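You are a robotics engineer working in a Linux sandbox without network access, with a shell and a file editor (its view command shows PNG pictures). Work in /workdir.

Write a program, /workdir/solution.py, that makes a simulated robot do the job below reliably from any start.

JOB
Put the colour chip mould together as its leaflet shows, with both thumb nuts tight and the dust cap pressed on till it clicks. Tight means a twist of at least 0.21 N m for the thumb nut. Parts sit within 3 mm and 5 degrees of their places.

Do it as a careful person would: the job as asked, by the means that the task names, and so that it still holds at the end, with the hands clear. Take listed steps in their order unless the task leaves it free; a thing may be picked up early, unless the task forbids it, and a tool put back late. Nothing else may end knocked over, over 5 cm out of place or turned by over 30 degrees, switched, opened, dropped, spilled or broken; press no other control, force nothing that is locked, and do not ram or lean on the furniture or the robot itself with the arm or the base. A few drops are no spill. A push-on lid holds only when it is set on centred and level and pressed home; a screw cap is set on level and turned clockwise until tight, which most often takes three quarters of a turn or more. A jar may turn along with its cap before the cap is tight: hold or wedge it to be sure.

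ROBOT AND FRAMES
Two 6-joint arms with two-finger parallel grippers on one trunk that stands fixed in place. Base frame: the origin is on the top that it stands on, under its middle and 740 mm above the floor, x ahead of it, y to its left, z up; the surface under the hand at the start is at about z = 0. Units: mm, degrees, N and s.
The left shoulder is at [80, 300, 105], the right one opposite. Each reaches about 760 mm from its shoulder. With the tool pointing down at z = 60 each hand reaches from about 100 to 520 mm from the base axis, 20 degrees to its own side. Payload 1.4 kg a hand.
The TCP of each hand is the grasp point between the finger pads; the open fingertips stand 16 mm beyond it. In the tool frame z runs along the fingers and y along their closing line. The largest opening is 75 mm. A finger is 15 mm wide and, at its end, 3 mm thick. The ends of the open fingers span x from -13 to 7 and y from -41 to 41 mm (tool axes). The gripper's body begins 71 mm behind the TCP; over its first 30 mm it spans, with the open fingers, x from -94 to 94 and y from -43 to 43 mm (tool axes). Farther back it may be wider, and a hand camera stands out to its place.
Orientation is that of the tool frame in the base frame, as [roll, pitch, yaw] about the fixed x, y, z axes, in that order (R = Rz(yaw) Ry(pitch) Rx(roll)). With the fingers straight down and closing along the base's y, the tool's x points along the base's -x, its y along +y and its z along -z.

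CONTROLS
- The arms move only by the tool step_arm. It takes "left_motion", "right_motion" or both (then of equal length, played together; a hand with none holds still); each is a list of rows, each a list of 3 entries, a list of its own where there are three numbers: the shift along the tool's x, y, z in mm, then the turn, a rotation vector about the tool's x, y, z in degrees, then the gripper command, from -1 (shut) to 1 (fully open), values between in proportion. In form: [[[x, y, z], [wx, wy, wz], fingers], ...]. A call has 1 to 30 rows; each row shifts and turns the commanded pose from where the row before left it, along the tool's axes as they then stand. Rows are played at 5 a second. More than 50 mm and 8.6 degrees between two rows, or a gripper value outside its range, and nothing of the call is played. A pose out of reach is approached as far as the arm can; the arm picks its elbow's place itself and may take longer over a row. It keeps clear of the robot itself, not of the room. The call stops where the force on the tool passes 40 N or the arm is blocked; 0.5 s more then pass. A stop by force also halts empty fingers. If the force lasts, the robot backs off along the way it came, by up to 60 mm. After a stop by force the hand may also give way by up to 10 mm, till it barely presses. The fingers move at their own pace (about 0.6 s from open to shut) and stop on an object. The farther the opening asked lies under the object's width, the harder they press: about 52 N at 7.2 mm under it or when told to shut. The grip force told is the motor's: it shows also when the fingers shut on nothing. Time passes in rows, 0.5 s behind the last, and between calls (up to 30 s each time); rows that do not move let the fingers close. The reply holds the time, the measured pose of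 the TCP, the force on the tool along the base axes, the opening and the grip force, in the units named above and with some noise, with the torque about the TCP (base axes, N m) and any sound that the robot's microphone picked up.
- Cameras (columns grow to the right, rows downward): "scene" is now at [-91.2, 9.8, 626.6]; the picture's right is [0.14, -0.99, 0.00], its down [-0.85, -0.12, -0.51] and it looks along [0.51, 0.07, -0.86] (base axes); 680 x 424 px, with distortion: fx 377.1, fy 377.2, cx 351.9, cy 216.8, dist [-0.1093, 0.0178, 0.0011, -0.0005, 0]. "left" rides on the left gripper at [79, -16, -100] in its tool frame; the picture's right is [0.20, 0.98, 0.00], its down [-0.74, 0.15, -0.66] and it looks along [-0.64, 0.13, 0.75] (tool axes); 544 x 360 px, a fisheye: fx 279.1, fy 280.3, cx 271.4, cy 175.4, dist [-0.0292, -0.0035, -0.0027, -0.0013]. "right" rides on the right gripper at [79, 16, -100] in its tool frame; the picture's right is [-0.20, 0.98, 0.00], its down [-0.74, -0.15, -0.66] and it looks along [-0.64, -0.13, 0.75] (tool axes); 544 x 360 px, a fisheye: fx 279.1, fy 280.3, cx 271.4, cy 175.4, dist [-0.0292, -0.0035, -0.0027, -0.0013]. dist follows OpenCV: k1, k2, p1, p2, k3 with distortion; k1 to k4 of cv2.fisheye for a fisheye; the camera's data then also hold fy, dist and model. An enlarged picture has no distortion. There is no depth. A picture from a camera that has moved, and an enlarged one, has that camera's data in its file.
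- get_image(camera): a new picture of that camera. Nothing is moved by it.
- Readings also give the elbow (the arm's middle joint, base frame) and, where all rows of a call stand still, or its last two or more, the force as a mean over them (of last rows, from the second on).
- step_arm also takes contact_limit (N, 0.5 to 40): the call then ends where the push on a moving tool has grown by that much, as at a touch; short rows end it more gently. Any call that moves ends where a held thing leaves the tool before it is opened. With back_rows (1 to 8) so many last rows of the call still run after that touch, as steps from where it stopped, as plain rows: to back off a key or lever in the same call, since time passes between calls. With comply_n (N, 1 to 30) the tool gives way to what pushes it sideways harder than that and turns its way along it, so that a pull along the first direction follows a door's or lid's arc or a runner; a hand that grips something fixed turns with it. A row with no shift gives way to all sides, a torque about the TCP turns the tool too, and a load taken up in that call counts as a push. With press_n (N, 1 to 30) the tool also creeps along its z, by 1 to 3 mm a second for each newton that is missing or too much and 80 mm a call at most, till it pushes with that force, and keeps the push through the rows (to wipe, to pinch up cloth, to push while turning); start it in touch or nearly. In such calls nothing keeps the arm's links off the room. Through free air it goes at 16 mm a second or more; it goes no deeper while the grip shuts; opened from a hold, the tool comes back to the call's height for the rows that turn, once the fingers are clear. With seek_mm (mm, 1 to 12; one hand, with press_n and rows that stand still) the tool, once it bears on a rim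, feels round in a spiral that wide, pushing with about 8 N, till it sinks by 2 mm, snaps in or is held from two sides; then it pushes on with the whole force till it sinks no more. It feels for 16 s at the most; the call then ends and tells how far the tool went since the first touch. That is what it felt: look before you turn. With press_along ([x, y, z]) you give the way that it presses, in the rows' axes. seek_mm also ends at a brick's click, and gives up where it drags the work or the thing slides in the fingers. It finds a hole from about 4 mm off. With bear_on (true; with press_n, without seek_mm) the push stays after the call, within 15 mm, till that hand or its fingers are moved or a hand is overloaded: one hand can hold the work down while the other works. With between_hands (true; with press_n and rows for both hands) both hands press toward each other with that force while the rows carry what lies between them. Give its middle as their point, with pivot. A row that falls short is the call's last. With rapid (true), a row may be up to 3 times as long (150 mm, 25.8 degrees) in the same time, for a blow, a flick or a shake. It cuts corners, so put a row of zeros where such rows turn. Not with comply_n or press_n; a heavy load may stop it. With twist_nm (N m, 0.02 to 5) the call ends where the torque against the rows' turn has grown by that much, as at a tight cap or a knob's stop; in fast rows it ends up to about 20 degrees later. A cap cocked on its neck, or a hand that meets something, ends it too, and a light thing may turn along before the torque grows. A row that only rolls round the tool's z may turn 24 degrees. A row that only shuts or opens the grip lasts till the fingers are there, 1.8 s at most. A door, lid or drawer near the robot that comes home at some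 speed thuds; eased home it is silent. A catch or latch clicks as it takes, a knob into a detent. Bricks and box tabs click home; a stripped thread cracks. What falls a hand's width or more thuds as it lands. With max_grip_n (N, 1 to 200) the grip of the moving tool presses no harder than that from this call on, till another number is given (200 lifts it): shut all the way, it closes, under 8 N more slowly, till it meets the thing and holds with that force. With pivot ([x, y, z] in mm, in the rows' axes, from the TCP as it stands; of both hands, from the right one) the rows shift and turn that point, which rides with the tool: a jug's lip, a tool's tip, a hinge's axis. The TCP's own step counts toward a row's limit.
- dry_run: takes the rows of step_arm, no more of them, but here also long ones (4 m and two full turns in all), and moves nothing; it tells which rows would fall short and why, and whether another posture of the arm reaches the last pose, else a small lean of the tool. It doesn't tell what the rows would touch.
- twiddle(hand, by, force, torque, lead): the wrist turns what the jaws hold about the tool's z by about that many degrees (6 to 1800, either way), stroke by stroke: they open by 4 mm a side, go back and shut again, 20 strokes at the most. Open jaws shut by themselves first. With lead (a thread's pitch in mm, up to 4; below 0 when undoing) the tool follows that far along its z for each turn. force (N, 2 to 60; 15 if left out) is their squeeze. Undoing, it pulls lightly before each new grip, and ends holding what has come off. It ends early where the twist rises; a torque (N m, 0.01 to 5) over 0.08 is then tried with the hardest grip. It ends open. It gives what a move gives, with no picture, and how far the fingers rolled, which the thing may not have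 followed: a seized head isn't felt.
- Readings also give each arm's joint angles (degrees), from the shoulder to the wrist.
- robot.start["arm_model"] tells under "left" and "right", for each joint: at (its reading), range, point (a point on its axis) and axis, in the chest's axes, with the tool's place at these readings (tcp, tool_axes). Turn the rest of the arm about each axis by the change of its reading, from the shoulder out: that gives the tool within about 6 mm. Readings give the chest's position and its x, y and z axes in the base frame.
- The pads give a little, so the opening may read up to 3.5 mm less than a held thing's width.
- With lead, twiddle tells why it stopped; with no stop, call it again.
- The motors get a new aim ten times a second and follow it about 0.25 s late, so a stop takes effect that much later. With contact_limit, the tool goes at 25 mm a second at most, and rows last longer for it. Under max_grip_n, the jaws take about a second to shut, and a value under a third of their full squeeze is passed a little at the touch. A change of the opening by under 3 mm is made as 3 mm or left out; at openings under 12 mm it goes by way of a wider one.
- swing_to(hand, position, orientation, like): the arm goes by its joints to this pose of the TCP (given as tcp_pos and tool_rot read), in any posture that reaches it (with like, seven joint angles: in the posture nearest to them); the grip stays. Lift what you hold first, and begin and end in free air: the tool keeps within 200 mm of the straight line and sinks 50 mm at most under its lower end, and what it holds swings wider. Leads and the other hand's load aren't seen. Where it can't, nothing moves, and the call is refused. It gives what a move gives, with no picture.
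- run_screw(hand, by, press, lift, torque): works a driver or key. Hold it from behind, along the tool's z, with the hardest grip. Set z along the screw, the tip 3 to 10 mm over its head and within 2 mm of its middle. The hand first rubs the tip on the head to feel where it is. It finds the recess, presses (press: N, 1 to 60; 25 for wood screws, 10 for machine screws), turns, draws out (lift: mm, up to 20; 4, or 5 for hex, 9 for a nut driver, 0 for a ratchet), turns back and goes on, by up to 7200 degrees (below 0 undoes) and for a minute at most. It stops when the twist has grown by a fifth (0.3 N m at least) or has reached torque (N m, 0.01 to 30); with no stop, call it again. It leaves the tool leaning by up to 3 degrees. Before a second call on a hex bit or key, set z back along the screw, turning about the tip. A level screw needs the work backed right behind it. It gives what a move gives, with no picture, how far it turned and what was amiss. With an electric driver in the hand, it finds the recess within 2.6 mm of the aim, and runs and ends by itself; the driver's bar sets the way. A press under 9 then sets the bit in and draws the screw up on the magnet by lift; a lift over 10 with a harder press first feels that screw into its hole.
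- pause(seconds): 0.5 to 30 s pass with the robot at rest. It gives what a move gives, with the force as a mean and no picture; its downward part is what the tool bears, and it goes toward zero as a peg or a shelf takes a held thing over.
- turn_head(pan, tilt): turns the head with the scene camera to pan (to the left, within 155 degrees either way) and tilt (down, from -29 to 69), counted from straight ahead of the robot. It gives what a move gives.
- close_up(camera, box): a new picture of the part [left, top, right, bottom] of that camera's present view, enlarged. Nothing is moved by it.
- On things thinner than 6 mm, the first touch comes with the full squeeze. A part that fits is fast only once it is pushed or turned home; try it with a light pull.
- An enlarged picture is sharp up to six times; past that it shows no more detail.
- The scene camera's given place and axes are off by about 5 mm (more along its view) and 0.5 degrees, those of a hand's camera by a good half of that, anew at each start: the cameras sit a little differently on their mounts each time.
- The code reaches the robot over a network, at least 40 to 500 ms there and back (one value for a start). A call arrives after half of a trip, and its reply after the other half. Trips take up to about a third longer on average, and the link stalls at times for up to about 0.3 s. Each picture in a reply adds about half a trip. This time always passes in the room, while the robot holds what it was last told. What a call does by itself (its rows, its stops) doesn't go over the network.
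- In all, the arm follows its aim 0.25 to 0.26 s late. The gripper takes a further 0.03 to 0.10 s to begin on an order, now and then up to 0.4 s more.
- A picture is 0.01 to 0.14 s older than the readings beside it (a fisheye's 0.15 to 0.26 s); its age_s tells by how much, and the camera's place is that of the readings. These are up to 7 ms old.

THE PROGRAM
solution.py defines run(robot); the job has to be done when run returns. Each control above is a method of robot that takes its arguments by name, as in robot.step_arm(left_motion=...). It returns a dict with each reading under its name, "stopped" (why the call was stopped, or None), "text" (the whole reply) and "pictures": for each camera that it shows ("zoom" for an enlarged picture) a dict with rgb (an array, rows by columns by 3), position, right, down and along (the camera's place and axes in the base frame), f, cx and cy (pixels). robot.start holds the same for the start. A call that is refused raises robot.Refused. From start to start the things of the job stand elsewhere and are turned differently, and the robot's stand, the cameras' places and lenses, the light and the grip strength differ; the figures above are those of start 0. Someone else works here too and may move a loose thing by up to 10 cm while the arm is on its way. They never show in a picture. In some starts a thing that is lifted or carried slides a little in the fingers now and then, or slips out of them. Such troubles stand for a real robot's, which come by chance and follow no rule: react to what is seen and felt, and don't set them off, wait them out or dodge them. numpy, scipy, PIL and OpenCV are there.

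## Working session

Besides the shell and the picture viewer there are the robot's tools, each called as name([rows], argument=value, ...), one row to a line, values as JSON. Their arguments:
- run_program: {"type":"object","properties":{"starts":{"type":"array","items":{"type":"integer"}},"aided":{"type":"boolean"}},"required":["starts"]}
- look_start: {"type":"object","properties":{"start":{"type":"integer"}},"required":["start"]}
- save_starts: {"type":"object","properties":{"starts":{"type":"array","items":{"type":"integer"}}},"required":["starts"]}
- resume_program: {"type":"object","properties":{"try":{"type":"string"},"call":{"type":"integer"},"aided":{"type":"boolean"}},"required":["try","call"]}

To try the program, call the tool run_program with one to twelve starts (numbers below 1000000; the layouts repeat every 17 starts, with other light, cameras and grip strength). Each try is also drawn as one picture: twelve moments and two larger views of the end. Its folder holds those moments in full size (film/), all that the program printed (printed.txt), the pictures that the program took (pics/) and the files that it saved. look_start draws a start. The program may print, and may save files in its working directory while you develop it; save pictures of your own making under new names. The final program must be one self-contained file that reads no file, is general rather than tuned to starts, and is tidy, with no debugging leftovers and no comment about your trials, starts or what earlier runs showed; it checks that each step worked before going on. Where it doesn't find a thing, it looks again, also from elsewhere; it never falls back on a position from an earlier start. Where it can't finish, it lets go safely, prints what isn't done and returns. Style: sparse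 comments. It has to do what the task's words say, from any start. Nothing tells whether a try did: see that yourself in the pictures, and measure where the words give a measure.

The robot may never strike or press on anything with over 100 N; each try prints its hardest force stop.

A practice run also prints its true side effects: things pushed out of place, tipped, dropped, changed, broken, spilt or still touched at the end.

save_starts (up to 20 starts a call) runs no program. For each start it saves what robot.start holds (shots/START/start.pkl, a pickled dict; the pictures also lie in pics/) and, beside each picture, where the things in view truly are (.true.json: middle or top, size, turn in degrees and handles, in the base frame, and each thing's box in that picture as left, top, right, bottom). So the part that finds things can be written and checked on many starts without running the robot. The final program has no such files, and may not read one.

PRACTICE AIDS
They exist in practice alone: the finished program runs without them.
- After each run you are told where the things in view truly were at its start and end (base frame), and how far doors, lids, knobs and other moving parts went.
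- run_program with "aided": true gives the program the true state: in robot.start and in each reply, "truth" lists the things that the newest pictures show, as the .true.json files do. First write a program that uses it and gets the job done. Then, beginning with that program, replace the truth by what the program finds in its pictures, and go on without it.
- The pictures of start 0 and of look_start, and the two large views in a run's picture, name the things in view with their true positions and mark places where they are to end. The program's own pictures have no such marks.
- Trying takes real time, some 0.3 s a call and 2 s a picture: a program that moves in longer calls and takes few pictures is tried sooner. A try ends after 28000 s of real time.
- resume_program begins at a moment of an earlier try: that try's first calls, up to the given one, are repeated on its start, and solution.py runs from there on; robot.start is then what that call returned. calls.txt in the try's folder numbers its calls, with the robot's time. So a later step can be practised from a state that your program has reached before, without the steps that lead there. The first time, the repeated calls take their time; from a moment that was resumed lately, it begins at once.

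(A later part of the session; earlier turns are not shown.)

```bash
cd /workdir && cat src/c_vision.py src/d_belief.py
```

```text
# ---------------------------------------------------------------- seeing

def camera_pose(data):
    axes = np.column_stack([data['right'], data['down'], data['along']])
    return pose(data['position'], Rotation.from_matrix(axes).as_matrix())


def to_pixels(lens, X):
    """Pixels of points that are given in the camera's frame."""
    x = X[:, :2] / np.maximum(X[:, 2:], 1.0)
    k = lens.get('dist')
    if k is not None:
        r = norm(x, axis=1, keepdims=True) + 1e-9
        if lens.get('model') == 'fisheye':
            t = np.arctan(r)
            x = x / r * t * (1 + k[0] * t ** 2 + k[1] * t ** 4 + k[2] * t ** 6 + k[3] * t ** 8)
        else:
            r = np.minimum(r, 1.6)
            x = x * (1 + k[0] * r ** 2 + k[1] * r ** 4)
    return x * (lens['f'], lens.get('fy', lens['f'])) + (lens['cx'], lens['cy'])


def slopes(picture):
    """Products of a picture's slopes along x and y, summed over its colours."""
    gx, gy = (cv2.Sobel(picture, cv2.CV_32F, *d) / 8 for d in ((1, 0), (0, 1)))
    return [(a * b).sum(2) for a, b in ((gx, gx), (gx, gy), (gy, gy))]


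class View:
    """A picture, its camera, and the bodies that may hide things in it."""

    def __init__(self, data, camera):
        self.lens, self.camera = data, camera
        self.block([])
        self.eye = camera.eye(camera.belief.x, data)
        self.rgb = np.asarray(data['rgb'])
        self.size = np.array(self.rgb.shape[1::-1])
        self.grain = max(0.5, float(np.median(norm(np.diff(self.tone, axis=1), axis=2))))

    @property
    @lru_cache(2)
    def tone(self):
        return cv2.GaussianBlur(np.sqrt(np.float32(self.rgb) + 12) * 20, (0, 0), 0.8)

    def pixels(self, X):
        return to_pixels(self.lens, apply(inv(self.eye), np.atleast_2d(X)))

    def ray(self, uv):
        """The direction to a pixel of an enlarged picture."""
        return unit(self.eye[:3, :3] @ np.r_[(uv - (self.lens['cx'], self.lens['cy'])) / self.lens['f'], 1])

    def at_height(self, point, z):
        """The point at height z that is seen behind or before this one."""
        eye = self.eye[:3, 3]
        return eye + (point - eye) * (z - eye[2]) / (point[..., 2:] - eye[2])

    @property
    @lru_cache(2)
    def tints(self):
        hue, depth, light = cv2.split(cv2.cvtColor(cv2.blur(np.float32(self.rgb) / 255, (3, 3)), cv2.COLOR_RGB2HSV))
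        tints = {'brass': (np.abs(hue - 50) < 18) & (depth > 0.35), 'orange': (np.abs(hue - 23) < 13) & (depth > 0.5),
                 'red': (np.abs(hue - 180) > 166) & (depth > 0.45), 'black': light < 0.33}
        tints['steel'] = ~np.any([tints['brass'], tints['orange'], tints['red'], light < 0.15], 0)
        tints['blue'] = (np.abs(hue - 215) < 25) & (depth > 0.3) & (light > 0.25)
        return tints

    def cover(self, bodies, margin=0):
        """A mask of where these convex bodies, given by their corners, lie in the picture."""
        mask = np.zeros(self.rgb.shape[:2], np.uint8)
        for points in bodies:
            points = points[apply(inv(self.eye), points)[:, 2] > 20]
            if len(points):
                hull = cv2.convexHull(np.clip(self.pixels(points), -2e4, 2e4).astype(np.int32))
                cv2.fillConvexPoly(mask, hull, 1)
                cv2.polylines(mask, [hull], True, 1, 1 + int(2 * margin))
        return mask > 0

    def patches(self, colour, z):
        """The convex outlines at height z of the large patches of a colour on the table, the largest first."""
        x, y = np.meshgrid(np.arange(-50, 560, 2.0), np.arange(-760, 760, 2.0))
        uv = self.pixels(np.c_[x.ravel(), y.ravel(), np.full(x.size, z)]).reshape(*x.shape, 2)
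        plan = cv2.remap(self.tints[colour].astype(np.uint8), uv.astype(np.float32), None, cv2.INTER_NEAREST)
        plan = cv2.morphologyEx(plan, cv2.MORPH_OPEN, np.ones((3, 3)))
        rims = [rim for rim in cv2.findContours(plan, cv2.RETR_EXTERNAL, cv2.CHAIN_APPROX_SIMPLE)[0]
                if cv2.contourArea(rim) > 1200]
        return [(2 * cv2.convexHull(rim)[:, 0] + (x[0, 0], y[0, 0])).astype(np.float32)
                for rim in sorted(rims, key=cv2.contourArea, reverse=True)]

    def knots(self, mask, size):
        """Pixels round which sharp edges of several directions crowd within the mask, the clearest first."""
        xx, xy, yy = slopes(self.tone - cv2.GaussianBlur(self.tone, (0, 0), 2.5))
        weight = mask * (xx + yy) / (xx + yy + (2 + 2 * self.grain) ** 2) * (xx + yy > (1 + self.grain) ** 2)
        bent = weight * np.array([xx + yy, xx - yy, 2 * xy]) / (xx + yy + 1e-6)
        step = max(1, int(size / 5))
        total, a, b = (cv2.GaussianBlur(cv2.blur(layer, (step, step))[::step, ::step], (0, 0), size / step,
                                        borderType=cv2.BORDER_CONSTANT) for layer in bent.astype(np.float32))
        crowd = (total - np.hypot(a, b)) * size
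        peaks = np.argwhere((crowd >= cv2.dilate(crowd, np.ones((5, 5)))) & (crowd > 0.15))
        return step * peaks[np.argsort(-crowd[tuple(peaks.T)])][:, ::-1]

    def inside(self, uv, border=3):
        return ((uv > border) & (uv < self.size - 1 - border)).all(-1)

    def scale(self, point):
        """Pixels to a mm at that point."""
        return self.lens['f'] / max(apply(inv(self.eye), point)[2], 1.0)

    def block(self, things):
        placed = [(solid, T) for shape, T in ((thing.shape, thing.T) for thing in things) for solid in shape.solids]
        self.blockers = [(solid, inv(T)) for solid, T in placed]
        self.balls = np.reshape([(*apply(T, solid.middle), solid.radius) for solid, T in placed], (-1, 4))

    def outline(self, shape, T, blocked=True):
        eye = self.eye[:3, 3]
        rows = shape.outline(apply(inv(T), eye))
        X = apply(T, rows[:, :3])
        seen = self.inside(self.pixels(X))
        if blocked and seen.any():
            middle = X[seen].mean(0)
            ray, to = unit(middle - eye), self.balls[:, :3] - eye
            aside = norm(to - np.outer(to @ ray, ray), axis=1) - self.balls[:, 3]
            for i in np.flatnonzero(aside < norm(X[seen] - middle, axis=1).max() + 1):
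                solid, back = self.blockers[i]
                seen &= ~solid.hides(apply(back, eye), apply(back, X), 0.4)
        return rows[seen]

    def trace(self, rows, T):
        """Pixels, normals and weights of outline rows; edges seen end-on count less."""
        uv = self.pixels(apply(T, rows[:, :3]))
        along = self.pixels(apply(T, rows[:, :3] + 0.1 * rows[:, 3:6])) - uv
        weight = rows[:, 6] * np.minimum(1, norm(along, axis=1) / (0.1 * self.scale(T[:3, 3])))
        return uv, unit(along)[:, ::-1] * (1, -1), weight

    def crossings(self, uv, normal, reach):
        """Offsets along each normal and how clear an edge peaks there (0 to 1)."""
        d = np.arange(-reach - 2, reach + 2.01, 0.5)
        profile = 0
        for t in (-2, -1, 0, 1, 2):
            at = (uv + t * normal[:, ::-1] * (1, -1))[:, None] + d[:, None] * normal[:, None]
            profile = profile + cv2.remap(self.tone, at.astype(np.float32), None, cv2.INTER_LINEAR,
                                          borderMode=cv2.BORDER_REPLICATE)
        slope = norm(profile[:, 3:] - profile[:, :-3], axis=2) / 7.5
        a, b, c = slope[:, :-2], slope[:, 1:-1], slope[:, 2:]
        offset = d[1:-4] + 0.75 + 0.25 * np.clip((c - a) / (2 * b - a - c + 1e-6), -1, 1)
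        return offset, np.where((b >= a) & (b > c), b * b / (b * b + (1.2 + self.grain) ** 2), 0)

    @lru_cache(4)
    def edge_maps(self, shrink):
        """How clear an edge lies near each pixel of the shrunk picture, for twelve normals."""
        xx, xy, yy = slopes(cv2.resize(self.tone, None, fx=1 / shrink, fy=1 / shrink, interpolation=cv2.INTER_AREA))
        maps = []
        for a in np.arange(12) * np.pi / 12:
            across = np.maximum((xx - yy) * np.cos(2 * a) + 2 * xy * np.sin(2 * a) - 0.6 * (xx + yy), 0)
            clear = (across / (across + 0.4 * (2.5 + self.grain) ** 2)).astype(np.float32)
            maps.append(cv2.GaussianBlur(clear, (0, 0), 0.7) - 0.5 * cv2.blur(clear, (9, 9)))
        return np.array(maps)

    @lru_cache(2)
    def padded_maps(self, shrink, pad):
        return np.pad(self.edge_maps(shrink), ((0, 0), (pad, pad + 1), (pad, pad + 1)))


def spread(T, shifts, turns):
    """Covariance of a twist of T from standard deviations along and about the outer axes."""
    R = np.kron(np.eye(2), T[:3, :3])
    return R.T @ np.diag(np.r_[np.broadcast_to(shifts, 3), np.broadcast_to(turns, 3)] ** 2.0) @ R


class Fit:
    """A pose, how much of its outline is borne out (0 to 1), and what the pictures alone say of it."""

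    def __init__(self, T, score=0.0, seen=0.0, info=np.zeros((6, 6)), pull=np.zeros(6)):
        self.T, self.score, self.seen, self.info, self.pull = T, score, seen, info, pull
        self.evidence = seen * (score - 0.5)


def gleam(shape, T, view):
    """A bonus or penalty: a lying guide pin has faint sides, but bright streaks along it that end with it."""
    if shape is not GUIDE_PIN.shape or abs(T[2, 2]) > 0.3:
        return 0.0
    r, _, h = GUIDE_PIN.half
    s, t = np.meshgrid(np.linspace(-0.6, 0.6, 15) * r, np.r_[-h - 7, np.linspace(-0.8, 0.8, 7) * h, h + 7])
    across = unit(np.cross(T[:3, 2], T[:3, 3] - view.eye[:3, 3]))
    uv = view.pixels(T[:3, 3] + np.outer(s, across) + np.outer(t, T[:3, 2])).reshape(*s.shape, 2)
    strip = cv2.remap(view.tone, np.float32(uv), None, cv2.INTER_LINEAR, borderMode=cv2.BORDER_REPLICATE).mean(2)
    strip -= strip.mean(1, keepdims=True)
    streaks = np.median(strip[1:-1], 0)
    beyond = np.clip(strip[[0, -1]] @ streaks / (streaks @ streaks + 1e-6), 0, 1).mean()
    ridge = np.abs(np.diff(streaks)).sum() - abs(streaks[0] - streaks[-1])
    return 0.4 * (ridge / (ridge + 80) * (1 - beyond) - 0.4)


def refine(shape, T, views, prior, cov, off=1.0):
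    """Moves the pose T, whose edges may be off by some mm, till they lie on those of the views."""
    stiffness = np.linalg.inv(cov)
    scale = views[0].scale(T[:3, 3])
    fine = max(0.8, 0.17 * scale)
    for width in (*np.geomspace(max(off * scale, 2 * fine), fine, 7), fine):
        info, pull, found, total = np.zeros((6, 6)), np.zeros(6), 0.0, 0.0
        for view in views:
            rows = view.outline(shape, T)
            if len(rows) < 6:
                continue
            uv, normal, weight = view.trace(rows, T)
            offset, clear = view.crossings(uv, normal, np.ceil(2.5 * width))
            likely = clear * np.exp(-0.5 * (offset / width) ** 2)
            best = np.arange(len(uv)), likely.argmax(1)
            J = np.column_stack([((view.pixels(apply(moved(T, d), rows[:, :3])) - uv) * normal).sum(1)
                                 for d in 0.01 * np.eye(6)]) / 0.01
            w = weight * likely[best] * min(1, 40 / weight.sum()) / (0.5 * width) ** 2
            info += J.T @ (J * w[:, None])
            pull += J.T @ (w * offset[best])
            found += weight @ likely[best]
            total += weight.sum()
        if not total:
            return Fit(T)
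        step = np.linalg.solve(info + stiffness, pull + stiffness @ twist_to(T, prior))
        T = moved(T, step)
    return Fit(T, found / total + gleam(shape, T, views[0]), total * shape.step, info, pull - info @ step)


def shaken(fit, fitted, merit, enough):
    """Starts a middling fit anew from near by, since it may have caught the wrong one of two close rims."""
    for nudge in np.random.default_rng(0).normal(0, np.repeat([0.7, 4], 3), (20, 6)):
        if 0.38 < fit.score < enough:
            fit = max(fit, fitted(moved(fit.T, nudge), 0.5), key=merit)
    return fit


def slide(shape, T, view, reach, grid, blocked=True):
    """The two best (score, pose) pairs when the shape is slid up to reach mm across the view."""
    rows = view.outline(shape, T, blocked)
    if len(rows) < 6:
        return []
    length = rows[:, 6].sum() * shape.step
    rows = rows[::1 + len(rows) // 120]
    scale = view.scale(T[:3, 3])
    shrink = int(np.clip(round(scale * grid), 1, 10))
    uv, normal, weight = view.trace(rows, T)
    n = 4 * int(np.ceil(reach * scale / shrink / 4))
    maps = view.padded_maps(shrink, n)
    bins = np.round(np.arctan2(normal[:, 1], normal[:, 0]) * 12 / np.pi).astype(int) % 12
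    weight = weight / (np.bincount(bins, weight)[bins] + 1e-6) ** 0.25
    score = np.zeros((2 * n + 1, 2 * n + 1), np.float32)
    for (u, v), b, w in zip(np.round((uv + 0.5) / shrink - 0.5).astype(int), bins, weight / weight.sum()):
        score += w * maps[b, v:v + 2 * n + 1, u:u + 2 * n + 1]
    peaks = np.argwhere(score >= cv2.dilate(score, np.ones((5, 5))))
    hits = [(score[v, u], pose(view.eye[:3, :3] @ np.array([u - n, v - n, 0]) * shrink / scale) @ T)
            for v, u in peaks[np.argsort(-score[tuple(peaks.T)])[:12]]]
    return sorted((((score + gleam(shape, T, view)) * length ** 0.5, T) for score, T in hits), key=lambda hit: -hit[0])[:2]


def grid_for(kind):
    return float(np.clip(kind.radius / 14, 0.8, 2.0))


def sweep(kind, shape, guesses, view, reach, count=7):
    """Likely poses of a part that lies about as in one of the guesses, up to reach mm from it."""
    hits = [(score, pose(view.at_height(T[:3, 3], guess[2, 3]), T[:3, :3])) for guess in guesses
            for score, T in slide(shape, guess, view, reach, grid_for(kind), False)]
    hits.sort(key=lambda hit: -hit[0])
    return [T for _, T in hits if T[2, 2] > 0.99][:1] + [T for _, T in hits[:count]]


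def polish(kind, shape, hits, view, favourite=None, fully=True):
    """The best fit that the hits lead to; in doubt an upright one, or one that lies like the favourite fit."""
    def fitted(T, off, height):
        prior = pose(view.at_height(T[:3, 3], height), T[:3, :3])
        cov = spread(prior, (4, 4, 3), 10)
        cov[5, 5] *= 0.01 if kind.turned else 1
        return refine(shape, prior, [view], prior, cov, off)

    def merit(fit):
        alike = favourite is not None and kind.turn_between(fit.T, favourite.T) < 25
        return fit.evidence + 0.1 * kind.radius * ((fit.T[2, 2] > 0.8) + 2 * alike)

    fits = [fitted(T, 1.2 * grid_for(kind), T[2, 3]) for T in hits] + [favourite] * bool(favourite)
    best = max(fits, key=merit, default=Fit(np.eye(4)))
    if fully and fits and len(kind.faces) > 1:
        height = best.T[2, 3]
        best = shaken(best, lambda T, off: fitted(T, off, height), merit, 0.78)
        best = max([best, *(fitted(best.T @ spin(*flip), 0.5, best.T[2, 3]) for flip in 180 * np.eye(3))], key=merit)
    return best


# ---------------------------------------------------------------- what is known

class Belief:
    """One Kalman filter over the errors of arms and cameras and the poses of things."""

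    def __init__(self):
        self.x, self.P = np.zeros(0), np.zeros((0, 0))
        self.things = []

    def add(self, mean, deviation):
        slots = len(self.x) + np.arange(len(mean))
        self.x, self.P = np.r_[self.x, mean], np.pad(self.P, (0, len(mean)))
        self.P[slots, slots] = np.square(deviation)
        return slots

    def fade(self, slots, keep, fresh):
        """Keeps that share of what is known of the slots and adds a fresh covariance."""
        self.x[slots] *= keep
        self.P[slots] *= np.reshape(keep, (-1, 1))
        self.P[:, slots] *= keep
        self.P[np.ix_(slots, slots)] += fresh

    def expect(self, thing, view):
        """Where the thing should appear, the Jacobian of that pose and its covariance."""
        def seen(x):
            T = inv(view.camera.eye(x, view.lens)) @ thing.pose(x)
            return pose(T[:3, 3] * (1 + x[thing.shrink]), T[:3, :3])

        T, H = seen(self.x), np.zeros((6, len(self.x)))
        for i in {*thing.slots, *thing.shrink, *view.camera.lens_slots}:
            x = self.x.copy()
            x[i] += 0.01
            H[:, i] = twist_to(T, seen(x)) / 0.01
        return view.eye @ T, H, H @ self.P @ H.T + 1e-4 * np.eye(6)

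    def match(self, thing, view):
        """The best fit of a thing near where it is expected."""
        T, _, S = self.expect(thing, view)
        kind, shape = thing.kind, thing.shape
        draws = np.random.default_rng(0).multivariate_normal(np.zeros(6), S, 40)
        across = np.std(draws[:, :3] @ T[:3, :3].T @ view.eye[:3, :2], 0).max()
        wobble = np.radians(draws[:, 3:].std(0).max()) * norm(shape.edges[:, :3], axis=1).max()
        guesses = [T] + [moved(T, d) for d in draws[:int(3 * wobble ** 2)]]
        hits = [hit for G in guesses for hit in slide(shape, G, view, 3 * across + 1, grid_for(kind))]
        hits = sorted(hits, key=lambda hit: -hit[0])[:4]

        def fitted(guess, off):
            fit = refine(shape, guess, [view], T, S, off)
            off = twist_to(T, fit.T)
            fit.surprise = off @ np.linalg.solve(S, off)
            return fit

        def merit(fit):
            return fit.score - 0.003 * fit.surprise

        fit = max((fitted(G, np.clip(wobble, 0.7, 2.5)) for G in (T, *(hit[1] for hit in hits))), key=merit)
        return shaken(fit, fitted, merit, 0.7) if len(kind.faces) > 1 else fit

    def learn(self, thing, view, fit):
        T, H, S = self.expect(thing, view)
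        floor = spread(inv(view.eye) @ T, (0.12, 0.12, 0.004 * norm(T[:3, 3] - view.eye[:3, 3])), 0.15)
        gain = self.P @ H.T @ np.linalg.inv(np.eye(6) + fit.info @ (S + floor))
        self.x += gain @ (fit.info @ twist_to(T, fit.T) + fit.pull)
        self.P -= gain @ fit.info @ H @ self.P
        self.P = (self.P + self.P.T) / 2
        for other in self.things:
            other.local = moved(other.local, self.x[other.own])
            self.x[other.own] = 0
        view.eye = view.camera.eye(self.x, view.lens)


class Thing:
    """Something with an uncertain pose, either in the room or riding on a hand or another thing."""

    def __init__(self, belief, kind, T, cov):
        self.belief, self.kind, self.shape = belief, kind, kind.shape
        self.own = belief.add(np.zeros(6), 0)
        self.shrink = belief.add([0], 0.25 / kind.radius * (kind in PARTS))  # it may look smaller than its model
        self.put(T, cov)
        belief.things.append(self)

    def put(self, T, cov, parent=None):
        self.parent = parent
        self.local = inv(parent.T) @ T if parent else T
        self.belief.fade(self.own, 0, cov)

    def loosen(self, shifts, turns):
        self.belief.fade(self.own, 1, spread(self.T, shifts, turns))

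    def pose(self, x):
        T = moved(self.local, x[self.own])
        return self.parent.pose(x) @ T if self.parent else T

    @property
    def T(self):
        return self.pose(self.belief.x)

    def bodies(self):
        """Corners of its convex bodies, but for the board that things lie on and the pole that the head is on."""
        return [apply(self.T, solid.points) for solid in self.shape.solids[self.kind in (STAND, BOARD):]]

    @property
    def slots(self):
        return [*self.own, *(self.parent.slots if self.parent else ())]


class Head:
    """The scene camera."""

    def __init__(self, robot, belief):
        self.robot, self.belief = robot, belief
        self.lens_slots = belief.add(np.zeros(6), [4, 4, 8, 0.45, 0.45, 0.45])
        self.lens = robot.start['pictures']['scene']

    def eye(self, x, lens):
        return moved(camera_pose(lens), x[self.lens_slots])

    def face(self, point):
        self.robot.turn_head(pan=float(np.degrees(np.arctan2(point[1], point[0] + 65))), tilt=60)
        self.lens = self.robot.get_image(camera='scene')['pictures']['scene']
        return View(self.lens, self)

    def look(self, points):
        size = np.array(self.lens['rgb'].shape[1::-1])
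        uv = np.clip(View(self.lens, self).pixels(points), 0, size)
        half = np.maximum(np.ptp(uv, axis=0), size / 6) / 2
        middle = np.clip((uv.min(0) + uv.max(0)) / 2, half, size - half)
        reply = self.robot.close_up(camera='scene', box=[int(v) for v in (*(middle - half), *(middle + half))])
        return View(reply['pictures']['zoom'], self)
```

```bash
cd /workdir && cat src/g_look.py
```

```text
# ---------------------------------------------------------------- finding things

class Lost(Failed):
    """A part is not where it was believed to be."""

    def __init__(self, part):
        super().__init__(f'the {part.kind.name} is not where it was')
        self.part = part


class Lookout:
    """Knows the things in the room and finds them."""

    def __init__(self, robot):
        self.robot, self.belief = robot, Belief()
        self.head = Head(robot, self.belief)
        self.arms = [Arm(robot, name, self.belief) for name in ('left', 'right')]
        self.things, self.misled = [], []
        self.board = self.bolster = None
        self.add(STAND, np.eye(4), 0, 0)

    def add(self, kind, T, shifts, turns):
        self.things.append(Thing(self.belief, kind, T, spread(T, shifts, turns)))
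        return self.things[-1]

    def forget(self, thing):
        for other in [other for other in self.things if other.parent is thing]:
            self.forget(other)
        self.things.remove(thing)
        self.misled.append((thing.kind, thing.T[:3, 3]))

    def room(self):
        return self.things[1:]

    def mould(self):
        """The bolster and the parts that sit on it."""
        return [self.bolster] + [thing for thing in self.things if isinstance(thing.parent, Thing)]

    def loose(self, *kinds):
        return [thing for thing in self.things if thing.kind in kinds and not thing.parent]

    def missing(self, kind):
        return kind.count - sum(thing.kind is kind for thing in self.things)

    @staticmethod
    def outline(thing, margin=0.0):
        points = thing.shape.points
        return apply(thing.T, corners(points.min(0) - margin, points.max(0) + margin))

    def screen(self, view, thing, apart=()):
        """Notes in the view what may hide this thing."""
        hands = [arm for arm in self.arms if arm is view.camera and (thing is None or thing.kind is not FINGERS)]
        view.block([other for other in hands + self.things[1:] if other not in (thing, *apart)])

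    def observe(self, thing, view, least=0.55):
        """Fits the thing where it is expected and learns from it if the picture bears it out."""
        self.screen(view, thing)
        fit = self.belief.match(thing, view)
        good = fit.score > least and fit.surprise < 40
        if good:
            self.belief.learn(thing, view, fit)
        return good

    def floor(self, point, part=None):
        """The height of the highest top that lies under a point."""
        plumb = point - np.outer(range(0, 60, 3), UP)
        return max((apply(thing.T, solid.points)[:, 2].max() for thing in self.things[1:]
                    if thing is not part and (thing.parent or thing.kind in (BOARD, BOLSTER, PLATE))
                    for solid in thing.shape.solids if solid.distance(apply(inv(thing.T), plumb)).min() < 0.5),
                   default=0.0)

    def settle(self, part, T, view, doubt):
        """Takes the part to be at T, but resting on what lies under it."""
        kind = part.kind
        if kind.turned:
            T = max(T @ kind.alike[::24], key=lambda T: T[2, 2])
            T = pose(T[:3, 3]) @ spin(z=np.degrees(np.arctan2(T[1, 2], T[0, 2]))) @ spin(y=angle(T[:3, 2], UP))
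        up = max([*T[:3, :3].T, *-T[:3, :3].T], key=lambda v: v[2])
        flat = angle(up, UP) < 4
        if flat:
            T = pose(T[:3, 3], swing(up, UP) @ T[:3, :3])
        levels = [self.floor(point, part) for point in T[:3, 3] + ring(0, 0, 0, doubt + 4, 8)]
        if kind is PLATE:
            levels = [max(self.floor(apply(T, (x, 0, 0)), part) for x in range(-70, 71, 5))]
        sunk = min((level - kind.bottom(T) for level in levels), key=abs)
        if abs(sunk) < doubt + 5:
            T = pose(view.at_height(T[:3, 3], T[2, 3] + sunk), T[:3, :3])
        sure = flat and abs(sunk) < doubt + 5 and np.ptp(levels) < 2
        part.put(T, spread(T, (doubt, doubt, 0.6 if sure else 4), (0.4, 0.4, 4) if flat else 4))

    def guesses(self, kind, view, point, floor):
        """All the ways that a part may lie on that floor and be seen at this point; at a ledge it may be tipped."""
        stances = kind.stances
        around = ring(0, 0, 0, 0.8 * kind.radius, 8)
        levels = np.array([self.floor(point * (1, 1, 0) + p + (floor + 12) * UP) for p in around])
        if not kind.turned and 2 < np.ptp(levels) < 15:
            tip = pose(R=turn(550 / kind.radius * unit(np.cross(levels @ around, UP))))
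            stances = stances + [raised(tip @ T, levels.min() - floor - kind.bottom(tip @ T)) for T in stances]
        return [pose(view.at_height(point, floor + T[2, 3]), T[:3, :3]) for T in stances]

    def inspect(self, arm, part):
        """Finds from close by how a loose part lies, and whether a missing one lies near it."""
        kind, at = part.kind, part.T[:3, 3]
        view = arm.look(at + corners([-kind.radius - 25] * 3, [kind.radius + 25] * 3) * (1, 1, 0.3))
        self.screen(view, part)
        hits = sweep(kind, kind.shape, [part.T, *self.guesses(kind, view, at, kind.bottom(part.T))], view, 20, 15)
        part.loosen((3, 3, 1), 2)
        fit = polish(kind, kind.shape, hits, view, self.belief.match(part, view))
        if not self.plausible(kind, fit, view, [other for other in self.loose(*PARTS[1:]) if other is not part]):
            raise Lost(part)
        self.settle(part, fit.T, view, 4)
        if not self.observe(part, view):
            raise Lost(part)
        for other in PARTS[1:]:
            self.scan(other, [view], least=0.68)

    def plausible(self, kind, fit, view, others):
        """Whether a fit has clear edges and the right colour, and isn't just one of the others."""
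        body = view.cover([apply(fit.T, solid.points) for solid in kind.shape.solids])
        taken = view.cover([points for thing in others + self.loose(STAND) for points in thing.bodies()])
        return (fit.score > 0.5 and fit.seen > 2.5 * kind.radius
                and view.tints[kind.colour][body].mean() > 0.3 and taken[body].mean() < 0.6)

    def seeds(self, kind, view, strict):
        """Points, each with the floor under it, where edges of this kind's colour are not yet explained."""
        scale = view.scale(view.at_height(view.eye[:3, 3] + view.eye[:3, 2], 10))
        known = [thing for thing in self.things if thing.kind in (STAND, LEAFLET)
                 or strict and not (kind is BOLSTER and thing in self.mould())]
        bodies = [body for thing in known for body in thing.bodies()]
        bodies += [body for arm in self.arms for body in arm.bodies()[-7 * (arm is view.camera):]]
        tint = cv2.dilate(view.tints[kind.colour].astype(np.uint8), np.ones((5, 5))) > 0
        found = []
        for uv in view.knots(tint & ~view.cover(bodies, 3 * scale), (2 + 0.7 * kind.half[1]) * scale)[:12]:
            ray = view.ray(uv)
            if ray[2] < -0.3:
                line = [view.at_height(view.eye[:3, 3] + ray, z) for z in range(75, 9, -5)]
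                point = next((p for p in line if p[2] < self.floor(p) + 12), line[-1])
                if -30 < point[0] < 540 and abs(point[1] - self.board.T[1, 3]) < 500:
                    found.append((point, min(self.floor(point), BOARD_TOP if kind is BOLSTER else 99)))
        return found

    def candidates(self, kind, shape, views, strict):
        """Fits of this kind with their views, the best first; places that have misled before count less."""
        def merit(entry):
            doubts = sum(norm(entry[0].T[:3, 3] - spot) < 20 for other, spot in self.misled if other is kind)
            return entry[0].evidence - 0.12 * min(doubts, 9 if entry[1].camera is self.head else 1) * entry[0].seen

        def whole(fit, view):
            return fit.seen and view.inside(view.pixels(apply(fit.T, shape.points))).mean() > (0.6 if kind.radius > 50 else 0.9)

        seeds, found = [], []
        for view in views:
            self.screen(view, None, self.mould() if kind is BOLSTER else ())
            seeds += [(np.abs(view.pixels(point) / view.size - 0.5).max(), point, floor, view)
                      for point, floor in self.seeds(kind, view, strict)]
        seeds.sort(key=lambda seed: seed[0])
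        for i, (_, point, floor, view) in enumerate(seeds):
            if all(seed[3] is view or norm(seed[1] - point) > 0.4 * kind.radius for seed in seeds[:i]):
                hits = sweep(kind, shape, self.guesses(kind, view, point, floor), view, 0.75 * kind.radius + 4)
                found.append((polish(kind, shape, hits[:3], view, fully=False), hits, view))
        best = []
        for fit, hits, view in sorted(found, key=lambda entry: -entry[0].seen * (entry[0].score - 0.3)):
            near = 0.6 * kind.radius * view.scale(fit.T[:3, 3])
            if whole(fit, view) and len(best) < 2 * kind.count + 2 and all(
                    norm(np.diff(view.pixels([fit.T[:3, 3], other.T[:3, 3]]), axis=0)) > near for other, _ in best):
                best.append((polish(kind, shape, [fit.T, *hits[3:]], view), view))
        return [entry for entry in sorted(best, key=merit, reverse=True) if merit(entry) > 0 and whole(*entry)]

    def scan(self, kind, views, strict=True, least=0.56):
        """Adds the missing parts of this kind that the views show; unless strict, also on or before other things."""
        for fit, view in self.candidates(kind, kind.shape, views, strict) if self.missing(kind) else ():
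            others = self.loose(*PARTS[1:]) + [thing for thing in self.mould() if strict or thing.kind is kind]
            others += self.loose(BOARD, PLATE, CLOTH) * strict
            if self.missing(kind) and fit.score > least and self.plausible(kind, fit, view, others):
                part = self.add(kind, fit.T, 0, 0)
                self.settle(part, fit.T, view, 10)
                self.observe(part, view, 0.5)

    def tiles(self):
        """Close-ups from the head that cover the table round the board."""
        return [self.head.look(apply(self.board.T, corners((-130, -140, 0), (130, 140, 50)) + (x, y, 0)))
                for x in (-185, 75) for y in (-260, 0, 260)]

    def scan_closely(self, kinds, tiles, strict=True):
        """Scans the sharpest close-ups of all that the tiles leave unexplained."""
        views = []
        for point, _ in [seed for kind in kinds for tile in tiles for seed in self.seeds(kind, tile, strict)]:
            if not any(view.inside(view.pixels(point), 90).all() for view in views):
                views.append(self.head.look([point]))
        for kind in kinds:
            self.scan(kind, tiles if kind is PLATE else views, strict, 0.56 if strict else 0.68)

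    def locate_bolster(self, views):
        """Finds the bolster with all that it carries."""
        shape = bolster_shape()
        for thing in self.mould()[1:]:
            shape.join(thing.shape, inv(self.bolster.T) @ thing.T)
        for fit, view in self.candidates(BOLSTER, shape, views, True)[:1]:
            if fit.score > 0.55:
                self.bolster = self.bolster or self.add(BOLSTER, fit.T, 0, 0)
                self.settle(self.bolster, min(fit.T @ BOLSTER.alike, key=lambda T: norm(twist_to(T, self.bolster.T)[3:])),
                            view, 10)
                self.observe(self.bolster, view, 0.45)
                return True
        return False

    def locate_board(self, view):
        patches = view.patches('blue', BOARD_TOP)
        if patches:
            middle, size, yaw = cv2.minAreaRect(patches[0])
            T = shift(*middle) @ spin(z=(yaw + 90 * (size[0] > size[1]) + 90) % 180 - 90)
            self.board = self.board or self.add(BOARD, T, 0, 0)
            self.board.put(T, spread(T, (8, 12, 0), (0, 0, 1.5)))
        return bool(patches)

    def locate_cloths(self, view):
        """Notes the heaps of cloth beside the board as mounds."""
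        for rim in view.patches('orange', 0):
            rim, layers = np.c_[rim, np.zeros(len(rim))], []
            for z, share in ((0, 0.95), (35, 0.9), (70, 0.7)):
                cut = cv2.intersectConvexConvex(*(np.float32(view.at_height(rim, h)[:, :2]) for h in (0, z + 1)))[1]
                if cut is not None:
                    layers += [(*p, z) for p in cut.mean(0) + share * (cut[:, 0] - cut.mean(0))]
            if layers[-1][2]:
                self.add(CLOTH, np.eye(4), 0, 0).shape = Shape(4.0, [Solid(layers)])

    def free_spots(self, part):
        """A few places on the board that lie well clear of everything."""
        probe = Shape(1.0, [block((-1, -1, 0), (1, 1, 1))])
        grid = [apply(self.board.T, (x, y, 15)) for x in range(-105, 106, 30) for y in range(-270, 271, 30)]
        others = [thing for thing in self.things[1:] if thing is not part]
        shapes = [(Shape(1.0, thing.shape.solids[thing is self.board:]), thing.T) for thing in others]
        free = np.array([min(gap(probe, pose(p), shape, T, 70) for shape, T in shapes) for p in grid])
        merit = np.where(free > part.kind.radius + 12, free - 0.1 * norm(grid - self.bolster.T[:3, 3], axis=1), -np.inf)
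        spots = []
        while len(spots) < 5 and np.isfinite(merit.max()):
            spots.append(grid[merit.argmax()][:2])
            merit[norm(np.array(grid)[:, :2] - spots[-1], axis=1) < 80] = -np.inf
        return spots
```

```bash
cd /workdir && cat src/e_arm.py src/f_plan.py
```

```text
# ---------------------------------------------------------------- the arms

class Chain:
    """Kinematics of one arm, from the robot's own model of it."""

    def __init__(self, model, chest):
        real = norm(model['axis'], axis=1) > 0.5
        self.at, self.range, self.point, self.axis = (np.array(model[key], float)[real]
                                                      for key in ('at', 'range', 'point', 'axis'))
        self.point, self.axis = self.point + chest, unit(self.axis)
        self.home = pose(np.add(model['tcp'], chest),
                         Rotation.from_matrix(np.transpose(model['tool_axes'])).as_matrix())
        wrist = self.point[5] + self.axis[5] * ((self.point[4] - self.point[5]) @ self.axis[5])
        self.wrist = apply(inv(self.home), wrist)
        self.links = norm(np.diff([*self.point[1:4], wrist], axis=0), axis=1)
        self.offset = norm((self.point[1] - self.point[0])[:2])
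        at = self.angles(self.home)
        self.sign = np.sign(np.diag([self.angles(self.tool(self.at + d)) - at for d in np.eye(6)]))
        self.zero = self.at - self.sign * at
        self.range[2, 0] = self.zero[2] + 22

    def frames(self, q):
        """The tool's pose, a point on each joint and each joint's axis."""
        T, points, axes = np.eye(4), [], []
        for point, axis, by in zip(self.point, self.axis, q - self.at):
            points.append(apply(T, point))
            axes.append(T[:3, :3] @ axis)
            R = turn(axis * by)
            T = T @ pose(point - R @ point, R)
        return T @ self.home, np.array(points), np.array(axes)

    def tool(self, q):
        return self.frames(q)[0]

    def angles(self, T):
        upper, fore, hand = self.links
        x, z = T[..., :3, 0], T[..., :3, 2]
        W = T[..., :3, 3] + T[..., :3, :3] @ self.wrist - (*self.point[0, :2], self.point[1, 2])
        out = unit(W * (1, 1, 0))
        pitch = np.arctan2((z * out).sum(-1), z[..., 2]) % (2 * np.pi)
        r = (W * out).sum(-1) - self.offset - hand * np.sin(pitch)
        h = W[..., 2] - hand * np.cos(pitch)
        c = (r * r + h * h - upper ** 2 - fore ** 2) / (2 * upper * fore)
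        elbow = np.where(c < 1, np.arccos(np.clip(c, -1, 1)), 1 - c)
        shoulder = np.arctan2(r, h) - np.arctan2(fore * np.sin(elbow), upper + fore * np.cos(elbow))
        ahead = out * np.cos(pitch)[..., None] - UP * np.sin(pitch)[..., None]
        return np.degrees(np.stack([
            np.arctan2(W[..., 1], W[..., 0]), shoulder, elbow, pitch - shoulder - elbow,
            np.arcsin(np.clip((z * np.cross(UP, out)).sum(-1), -1, 1)),
            np.arctan2((np.cross(ahead, x) * z).sum(-1), (ahead * x).sum(-1))], -1))

    def joints(self, T):
        return self.zero + self.sign * self.angles(T)

    def slack(self, q):
        return np.minimum(q - self.range[:, 0], self.range[:, 1] - q).min(-1)

    def burden(self, q):
        """Rough torque of the arm's own weight on each joint, N m."""
        T, points, axes = self.frames(q)
        middles = np.array([points[1:3].mean(0), points[2:4].mean(0), points[4], apply(T, (-35, 0, -110))])
        weights = np.array([13, 10, 7, 9]) * (np.arange(6)[:, None] <= (1, 2, 4, 5))
        levers = (weights[:, :, None] * (middles - points[:, None])).sum(1) / 1000
        return (np.cross(levers, -UP) * axes).sum(1)


class Arm:
    """An arm with its camera. T is where the tool truly is; read and aim are in the motors' terms."""
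    PLAY = 0.15

    def __init__(self, robot, name, belief):
        self.robot, self.name, self.belief = robot, name, belief
        self.side = 1 if name == 'left' else -1
        self.chain = Chain(robot.start['arm_model'][name], robot.start['chest position'])
        self.offsets = belief.add(np.zeros(6), 1.5)
        self.play = belief.add(np.zeros(6), self.PLAY)
        self.give = belief.add([0, 0.03, 0, 0.7, 0.6, 0.6], [0, 0.08, 0.12, 0.4, 0.4, 0.8])
        self.base = belief.add(np.zeros(6), [9, 3, 3, 0.5, 0.7, 0.1])
        self.slots = [*self.offsets, *self.play, *self.give, *self.base]
        self.mount = belief.add(np.zeros(6), [3, 3, 3, 0.35, 0.35, 0.35])
        self.lens_slots = [*self.slots, *self.mount]
        self.q = self.load = self.origin = None
        self.snapped = False
        self.note(robot.start)
        self.aim, self.lag, self.fingers = self.read, np.zeros(3), 1.0
        self.lens = robot.start['pictures'][name]
        self.seat = inv(self.read) @ camera_pose(self.lens)

    def note(self, reply):
        position, rot, self.opening = (reply[f'{self.name}_{key}'] for key in ('tcp_pos', 'tool_rot', 'opening'))
        self.reply = reply
        self.snapped |= any(word in str(reply.get('heard')) for word in ('snap', 'click'))
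        self.stand(pose(position, Rotation.from_euler('xyz', rot, degrees=True).as_matrix()))

    def stand(self, read):
        before = self.q
        self.read, self.q = read, self.chain.joints(read)
        self.torques = self.chain.burden(self.q)
        self.rest = inv(self.chain.tool(self.q)) @ self.read
        if before is not None:
            keep = np.exp(-np.abs(self.q - before) / 8)
            self.belief.fade(self.play, keep, np.diag(self.PLAY ** 2 * (1 - keep ** 2)))

    def footing(self, x):
        foot = pose(self.chain.point[0])
        return moved(foot, x[self.base]) @ inv(foot)

    def bend(self, x, torques):
        return x[self.offsets] + x[self.play] + x[self.give] * torques

    def pose(self, x):
        return self.footing(x) @ self.chain.tool(self.q + self.bend(x, self.torques)) @ self.rest

    @property
    def T(self):
        return self.pose(self.belief.x)

    @property
    def shape(self):
        return hand_shape(round(self.opening), self.side)

    def bodies(self):
        """Corners of convex bodies that hold the links and the hand."""
        joints, ball = self.chain.frames(self.q)[1], corners([-42] * 3, [42] * 3)
        return ([np.r_[a + ball, b + ball] for a, b in zip(joints[1:4], joints[2:5])]
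                + [apply(self.T, solid.points) for solid in self.shape.solids])

    def eye(self, x, lens=None):
        return moved(self.pose(x) @ self.seat, x[self.mount])

    def joints(self, T):
        """About the joint readings at which the tool truly stands at T; takes arrays of poses too."""
        x = self.belief.x
        return self.chain.joints(inv(self.footing(x)) @ T) - x[self.offsets]

    def tool(self, q):
        x = self.belief.x
        return self.footing(x) @ self.chain.tool(q + x[self.offsets])

    def reading(self, T):
        """What the motors read when the tool truly stands at T."""
        x = self.belief.x
        bare = inv(self.footing(x)) @ T
        q = self.chain.joints(bare)
        rest = inv(self.chain.tool(q)) @ bare
        return self.chain.tool(q - self.bend(x, self.chain.burden(q - x[self.offsets]))) @ rest

    def can(self, legs, *poses):
        """Whether the robot finds these legs, and then these poses, in reach and clear of itself."""
        way = sum(legs, [])[::-1]
        aims = [self.aim, *map(self.reading, [*way[::len(way) // (30 - len(poses)) + 1][::-1], *poses])]
        rows = [[*twist_to(a, b).reshape(2, 3).tolist(), self.fingers] for a, b in zip(aims, aims[1:])]
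        return 'short' not in self.robot.dry_run(**{self.name + '_motion': rows})['text']

    def play_rows(self, rows, **options):
        self.note(self.robot.step_arm(**{self.name + '_motion': rows}, **options))

    def follow(self, aims, step=25.0, still=1, **options):
        """Plays rows through these aims; raises Failed if the arm is stopped."""
        rows, marks, at = [], [], self.aim
        for aim in aims:
            way, start = twist_to(at, aim), at
            n = int(max(norm(way[:3]) / step, norm(way[3:]) / 8)) + 1
            for i in range(1, n + 1):
                to = moved(start, way * i / n)
                rows.append([*twist_to(at, to).reshape(2, 3).tolist(), self.fingers])
                marks.append(at := to)
        rows += [[[0, 0, 0], [0, 0, 0], self.fingers]] * still
        marks += [at] * still
        for i in range(0, len(rows), 30):
            self.play_rows(rows[i:i + 30], **options)
            if self.reply['stopped']:
                self.aim, self.lag = self.read, np.zeros(3)
                raise Failed(f'the {self.name} arm was stopped: {self.reply["stopped"]}')
            self.aim = marks[i:i + 30][-1]

    def trace(self, poses, step=25.0, still=1, **options):
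        self.follow([pose(self.lag) @ self.reading(T) for T in poses], step, still, **options)

    def reach(self, poses, step):
        """Goes through the poses in free air and checks that the tool has come along."""
        for _ in range(2):
            self.trace(poses, step)
            off = twist_to(self.aim, self.read)
            if norm(off[:3]) < 20 and norm(off[3:]) < 4:
                return
            self.aim, self.lag, poses = self.read, np.zeros(3), poses[-1:]
            if norm(off[:3]) > 70 or norm(off[3:]) > 20:
                break
        raise Failed(f'the {self.name} arm does not get to its goal')

    def go(self, T, within=1.0, tries=4, step=15.0):
        """Goes straight to T and makes up for sag and friction."""
        for _ in range(tries):
            self.reach([T], step)
            miss = self.reading(T)[:3, 3] - self.read[:3, 3]
            if norm(miss * (1, 1, 0.4)) < within:
                break
            self.lag = self.lag + 0.7 * miss

    def grip(self, opening, squeeze=None):
        self.fingers = float(np.clip(opening / 37.5 - 1, -1, 1))
        self.play_rows([[[0, 0, 0], [0, 0, 0], self.fingers]] * 2, **({'max_grip_n': squeeze} if squeeze else {}))

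    def look(self, points):
        """An enlarged picture that holds these points, as far as the camera sees them."""
        size = np.array(self.lens['rgb'].shape[1::-1])
        uv = np.clip(to_pixels(self.lens, apply(inv(self.eye(self.belief.x)), points)), 0, size)
        half = np.clip(np.ptp(uv, axis=0).max() / 2 + 12, 46, 165)
        middle = np.clip((uv.min(0) + uv.max(0)) / 2, half, size - half)
        reply = self.robot.close_up(camera=self.name, box=[int(v) for v in (*(middle - half), *(middle + half))])
        self.stand(camera_pose(reply['pictures']['zoom']) @ inv(self.seat))
        return View(reply['pictures']['zoom'], self)


# ---------------------------------------------------------------- planning

class Move:
    """One pick and place: the tool stands at part.T @ take, then at goal @ leave."""

    def __init__(self, arm, take, width, opening, goal, leave, seat, cost):
        self.arm, self.take, self.width, self.opening = arm, take, width, opening
        self.goal, self.leave, self.seat, self.cost = goal, leave, seat, cost


class Planner:
    """Finds the cheapest chain of grips that brings a part to a seat, by way of free spots if need be."""
    HOVER = 45.0
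    REGRIP = 14.0

    def __init__(self, arms, room):
        self.arms, self.room = arms, room
        self.spurned = []   # arms and tool poses that have led to trouble
        self.refusals = 0

    def clearance(self, shape, T, limit, apart=()):
        limit = min(limit, apply(T, shape.points)[:, 2].min())
        for thing in self.room():
            if thing not in apart:
                limit = gap(shape, T, thing.shape, thing.T, limit)
        return limit

    def own_cost(self, arm, tool):
        """What the hand's nearness to its upper arm and to the stand costs at this pose and above it."""
        hand, free = hand_shape(50, arm.side), 40
        for T in (tool, drawn_back(tool, self.HOVER)):
            shoulder, elbow = arm.chain.frames(arm.joints(T))[1][1:3]
            for shape, place in ((UPPER_ARM, pose(shoulder, swing(UP, elbow - shoulder))), (STAND.shape, np.eye(4))):
                free = gap(hand, T, shape, arm.footing(arm.belief.x) @ place, free)
        return (40 - free) ** 2 / 150 if free > -42 else np.inf

    def allowed(self, arm, tool, *more):
        """Whether the robot would take the hand to this pose and on to more; near itself it is asked."""
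        cost = max(self.own_cost(arm, T) for T in (tool, *more))
        legs = self.legs(arm, drawn_back(tool, self.HOVER), 12, 25)
        around = [pose(p) @ tool for p in ring(0, 0, -2, 4, 4)]
        return cost == 0 or np.isfinite(cost) and arm.can(legs, *around, *more)

    @staticmethod
    def alike(tools, T, within):
        """Which of the poses lie within so many mm and degrees of T."""
        cosine = ((tools[..., :3, :3] * T[:3, :3]).sum((-2, -1)) - 1) / 2
        return (cosine > np.cos(np.radians(within))) & (norm(tools[..., :3, 3] - T[:3, 3], axis=-1) < within)

    def rough_costs(self, arm, tools, floor):
        """What reach, lean and nearness to the floor cost at these tool poses."""
        q = arm.joints(tools)
        slack = np.minimum(arm.chain.slack(q), arm.chain.slack(arm.joints(raised(tools, self.HOVER))) + 2)
        over = tools[:, 2, 3] - floor + np.min([(tools[:, 2, :3] @ solid.points.T).min(1)
                                                for solid in hand_shape(10, arm.side).solids], 0)
        wrist = (tools[:, :3, 3] + tools[:, :3, :3] @ arm.chain.wrist)[:, :2]
        foot = arm.chain.point[0, :2]
        along = np.clip(((wrist - foot) @ -foot) / ((wrist - foot) ** 2).sum(1), 0, 1)
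        clear = ((norm(foot + along[:, None] * (wrist - foot), axis=1) > 85) & (norm(wrist - foot, axis=1) > 110)
                 & (norm(wrist - foot * (1, -1), axis=1) > 170) & (slack > 3) & (over > 0.6))
        lean = np.degrees(np.arccos(np.clip(-tools[:, 2, 2], -1, 1)))
        cost = (lean / 25) ** 2 + 25 / np.maximum(slack, 3) + 2.5 / np.maximum(over, 0.6)
        for T in (T for other, T in self.spurned if other is arm):
            cost += 8 * self.alike(tools, T, 22)
        return np.where(clear, cost + 6 * np.abs(tools[:, 2, 1]) + 0.004 * np.abs(q[:, 5]), np.inf)

    def room_cost(self, arm, tool, width, part):
        """What the things around cost at this tool pose, and the opening that fits between them."""
        best = np.inf, 0
        for spare, extra in ((12, 0), (7, 1.5), (4.5, 4)):
            opening = min(75, round(width + spare))
            hand = hand_shape(opening, arm.side)
            if extra < best[0] and self.clearance(hand, tool, 1, [part]) > 0.4:
                near = 6 - self.clearance(hand, raised(tool, 5), 6, [part])
                best = min(best, (extra + near ** 2 / 3, opening))
        return best[0] + self.own_cost(arm, tool), best[1]

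    def plan(self, part, seats, rests):
        """The first move toward a seat, if there is a way; seats and rests are poses."""
        kind = part.kind
        states = np.array([part.T, *seats, *rests])
        is_seat = (np.arange(len(states)) > 0) & (np.arange(len(states)) <= len(seats))
        poses, count = states[:, None] @ kind.alike, len(kind.grips)
        cost = self.cost_table(kind, poses, is_seat)
        table, openings, cleared, self.refusals = cost.min(1), {}, set(), 0
        for _ in range(4000):
            route, total = self.cheapest(table, is_seat)
            if not route or self.refusals > 80:
                break
            steps = [(s, cost[s, :, w].argmin(), w) for s, w in route]
            fresh = [step for step in steps if step not in openings]
            for s, a, w in fresh or [step for step in steps if step not in cleared][:1]:
                arm, tool = self.arms[w // count], poses[s, a] @ kind.grips[w % count]
                if fresh:
                    extra, openings[s, a, w] = self.room_cost(arm, tool, kind.widths[w % count], part)
                    cost[s, a, w] += extra
                elif self.allowed(arm, tool):
                    cleared.add((s, a, w))
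                else:
                    self.refusals += 1
                    cost[s, :, w - w % count:][:, :count] += 5 * self.alike(poses[s, :, None] @ kind.grips, tool, 10)
                    cost[s, a, w] = np.inf
                table[s] = cost[s].min(0)
            if cleared.issuperset(steps):
                (_, a, w), (s, b, _) = steps[:2]
                grip = kind.grips[w % count]
                return Move(self.arms[w // count], kind.alike[a] @ grip, kind.widths[w % count],
                            [openings[step] for step in steps[:2]], states[s], kind.alike[b] @ grip,
                            s - 1 if is_seat[s] else None, total)

    def cost_table(self, kind, poses, is_seat):
        """Rough costs by state, by turn that leaves the part alike, and by arm and grip."""
        up = np.where(is_seat[:, None, None], kind.alike[:, 2, :3], poses[..., 2, :3])
        down, level = -up @ kind.grips[:, :3, 2].T, np.abs(up @ kind.grips[:, :3, 1].T)
        least = np.cos(np.radians(np.where(is_seat, 16, 62)))[:, None, None]
        s, a, g = np.nonzero((down > least) & (level < (0.14 if kind.turned else 0.6)))
        tools = poses[s, a] @ kind.grips[g]
        floors = np.array([kind.bottom(T) - 7 * (kind is PLATE) for T in poses[:, 0]])
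        tipped = np.abs(up[:, 0]).max(1) < 0.99
        cost = np.full((*poses.shape[:2], 2 * len(kind.grips)), np.inf, np.float32)
        for i, arm in enumerate(self.arms):
            change = np.minimum(0.02 * np.abs(arm.joints(tools) - arm.q).max(1), 2) * (s == 0)
            cost[s, a, i * len(kind.grips) + g] = (self.rough_costs(arm, tools, floors[s]) + kind.flaws[g] / 2 + change
                                                   + 25 * (1 - down[s, a, g]) * is_seat[s] + 3 * tipped[s])
        return cost

    def cheapest(self, table, is_seat):
        """The cheapest route from state 0 as (state, way of gripping) pairs, and its cost."""
        to_go, rounds = np.where(is_seat, 0, np.inf), []
        for _ in range(4):
            ends = table + to_go[:, None]
            ends[0] = np.inf
            end = ends.argmin(0)
            costs = table + ends.min(0) + self.REGRIP
            way = costs.argmin(1)
            to_go = np.where(is_seat, 0, costs.min(1))
            rounds.append((way, end))
        route, state = [], 0
        while np.isfinite(to_go[0]) and not is_seat[state]:
            way, end = rounds.pop()
            route += [(state, way[state]), (end[way[state]], way[state])]
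            state = route[-1][0]
        return route, to_go[0]

    def path(self, arm, goal, least_lift=0):
        """The lowest way to the goal that keeps clear of the room and of the robot, else the nearest to that."""
        load = arm.load

        def room(T):
            free = self.clearance(arm.shape, T, 18, [load])
            if load:
                free = self.clearance(load.shape, T @ load.local, free, [load])
                free = gap(load.shape, T @ load.local, STAND.shape, np.eye(4), free)
            return free

        need, tight = min(room(arm.T), room(goal)) - 1, []
        for lift, unfold in ((0, 0), (4, 0), (8, 0), (12, 0), (17, 0), (8, 12), (23, 0), (12, 25), (30, 0), (20, 35)):
            if lift >= least_lift:
                legs = self.legs(arm, goal, lift, unfold)
                lack = max(0, need - min(room(T) for T in sum(legs, [])))
                if not lack and arm.can(legs):
                    return legs
                tight.append((lack, legs))
        tight.sort(key=lambda way: way[0])
        return next((legs for lack, legs in tight if 0 < lack < 10 and arm.can(legs)), tight[0][1])

    def legs(self, arm, goal, lift, unfold):
        """Legs of tool poses to the goal, with the shoulder tipped back and the elbow opened on the way."""
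        start, end = arm.joints(arm.T), arm.joints(goal)
        stops = [q - (0, lift, np.clip(q[2] - 100, 0, unfold), 0, 0, 0) for q in (start, end)] if lift else []
        return [self.leg(arm, a, b) for a, b in zip([start, *stops], [*stops, end])]

    @staticmethod
    def leg(arm, a, b):
        far = norm(np.diff([arm.tool(q)[:3, 3] for q in np.linspace(a, b, 5)], axis=0), axis=1).sum()
        n = int(max(far / 18, np.abs(b - a).max() / 4.5)) + 2
        return [arm.tool(a + (b - a) * (1 - np.cos(np.pi * i / n)) / 2) for i in range(1, n + 1)]
```

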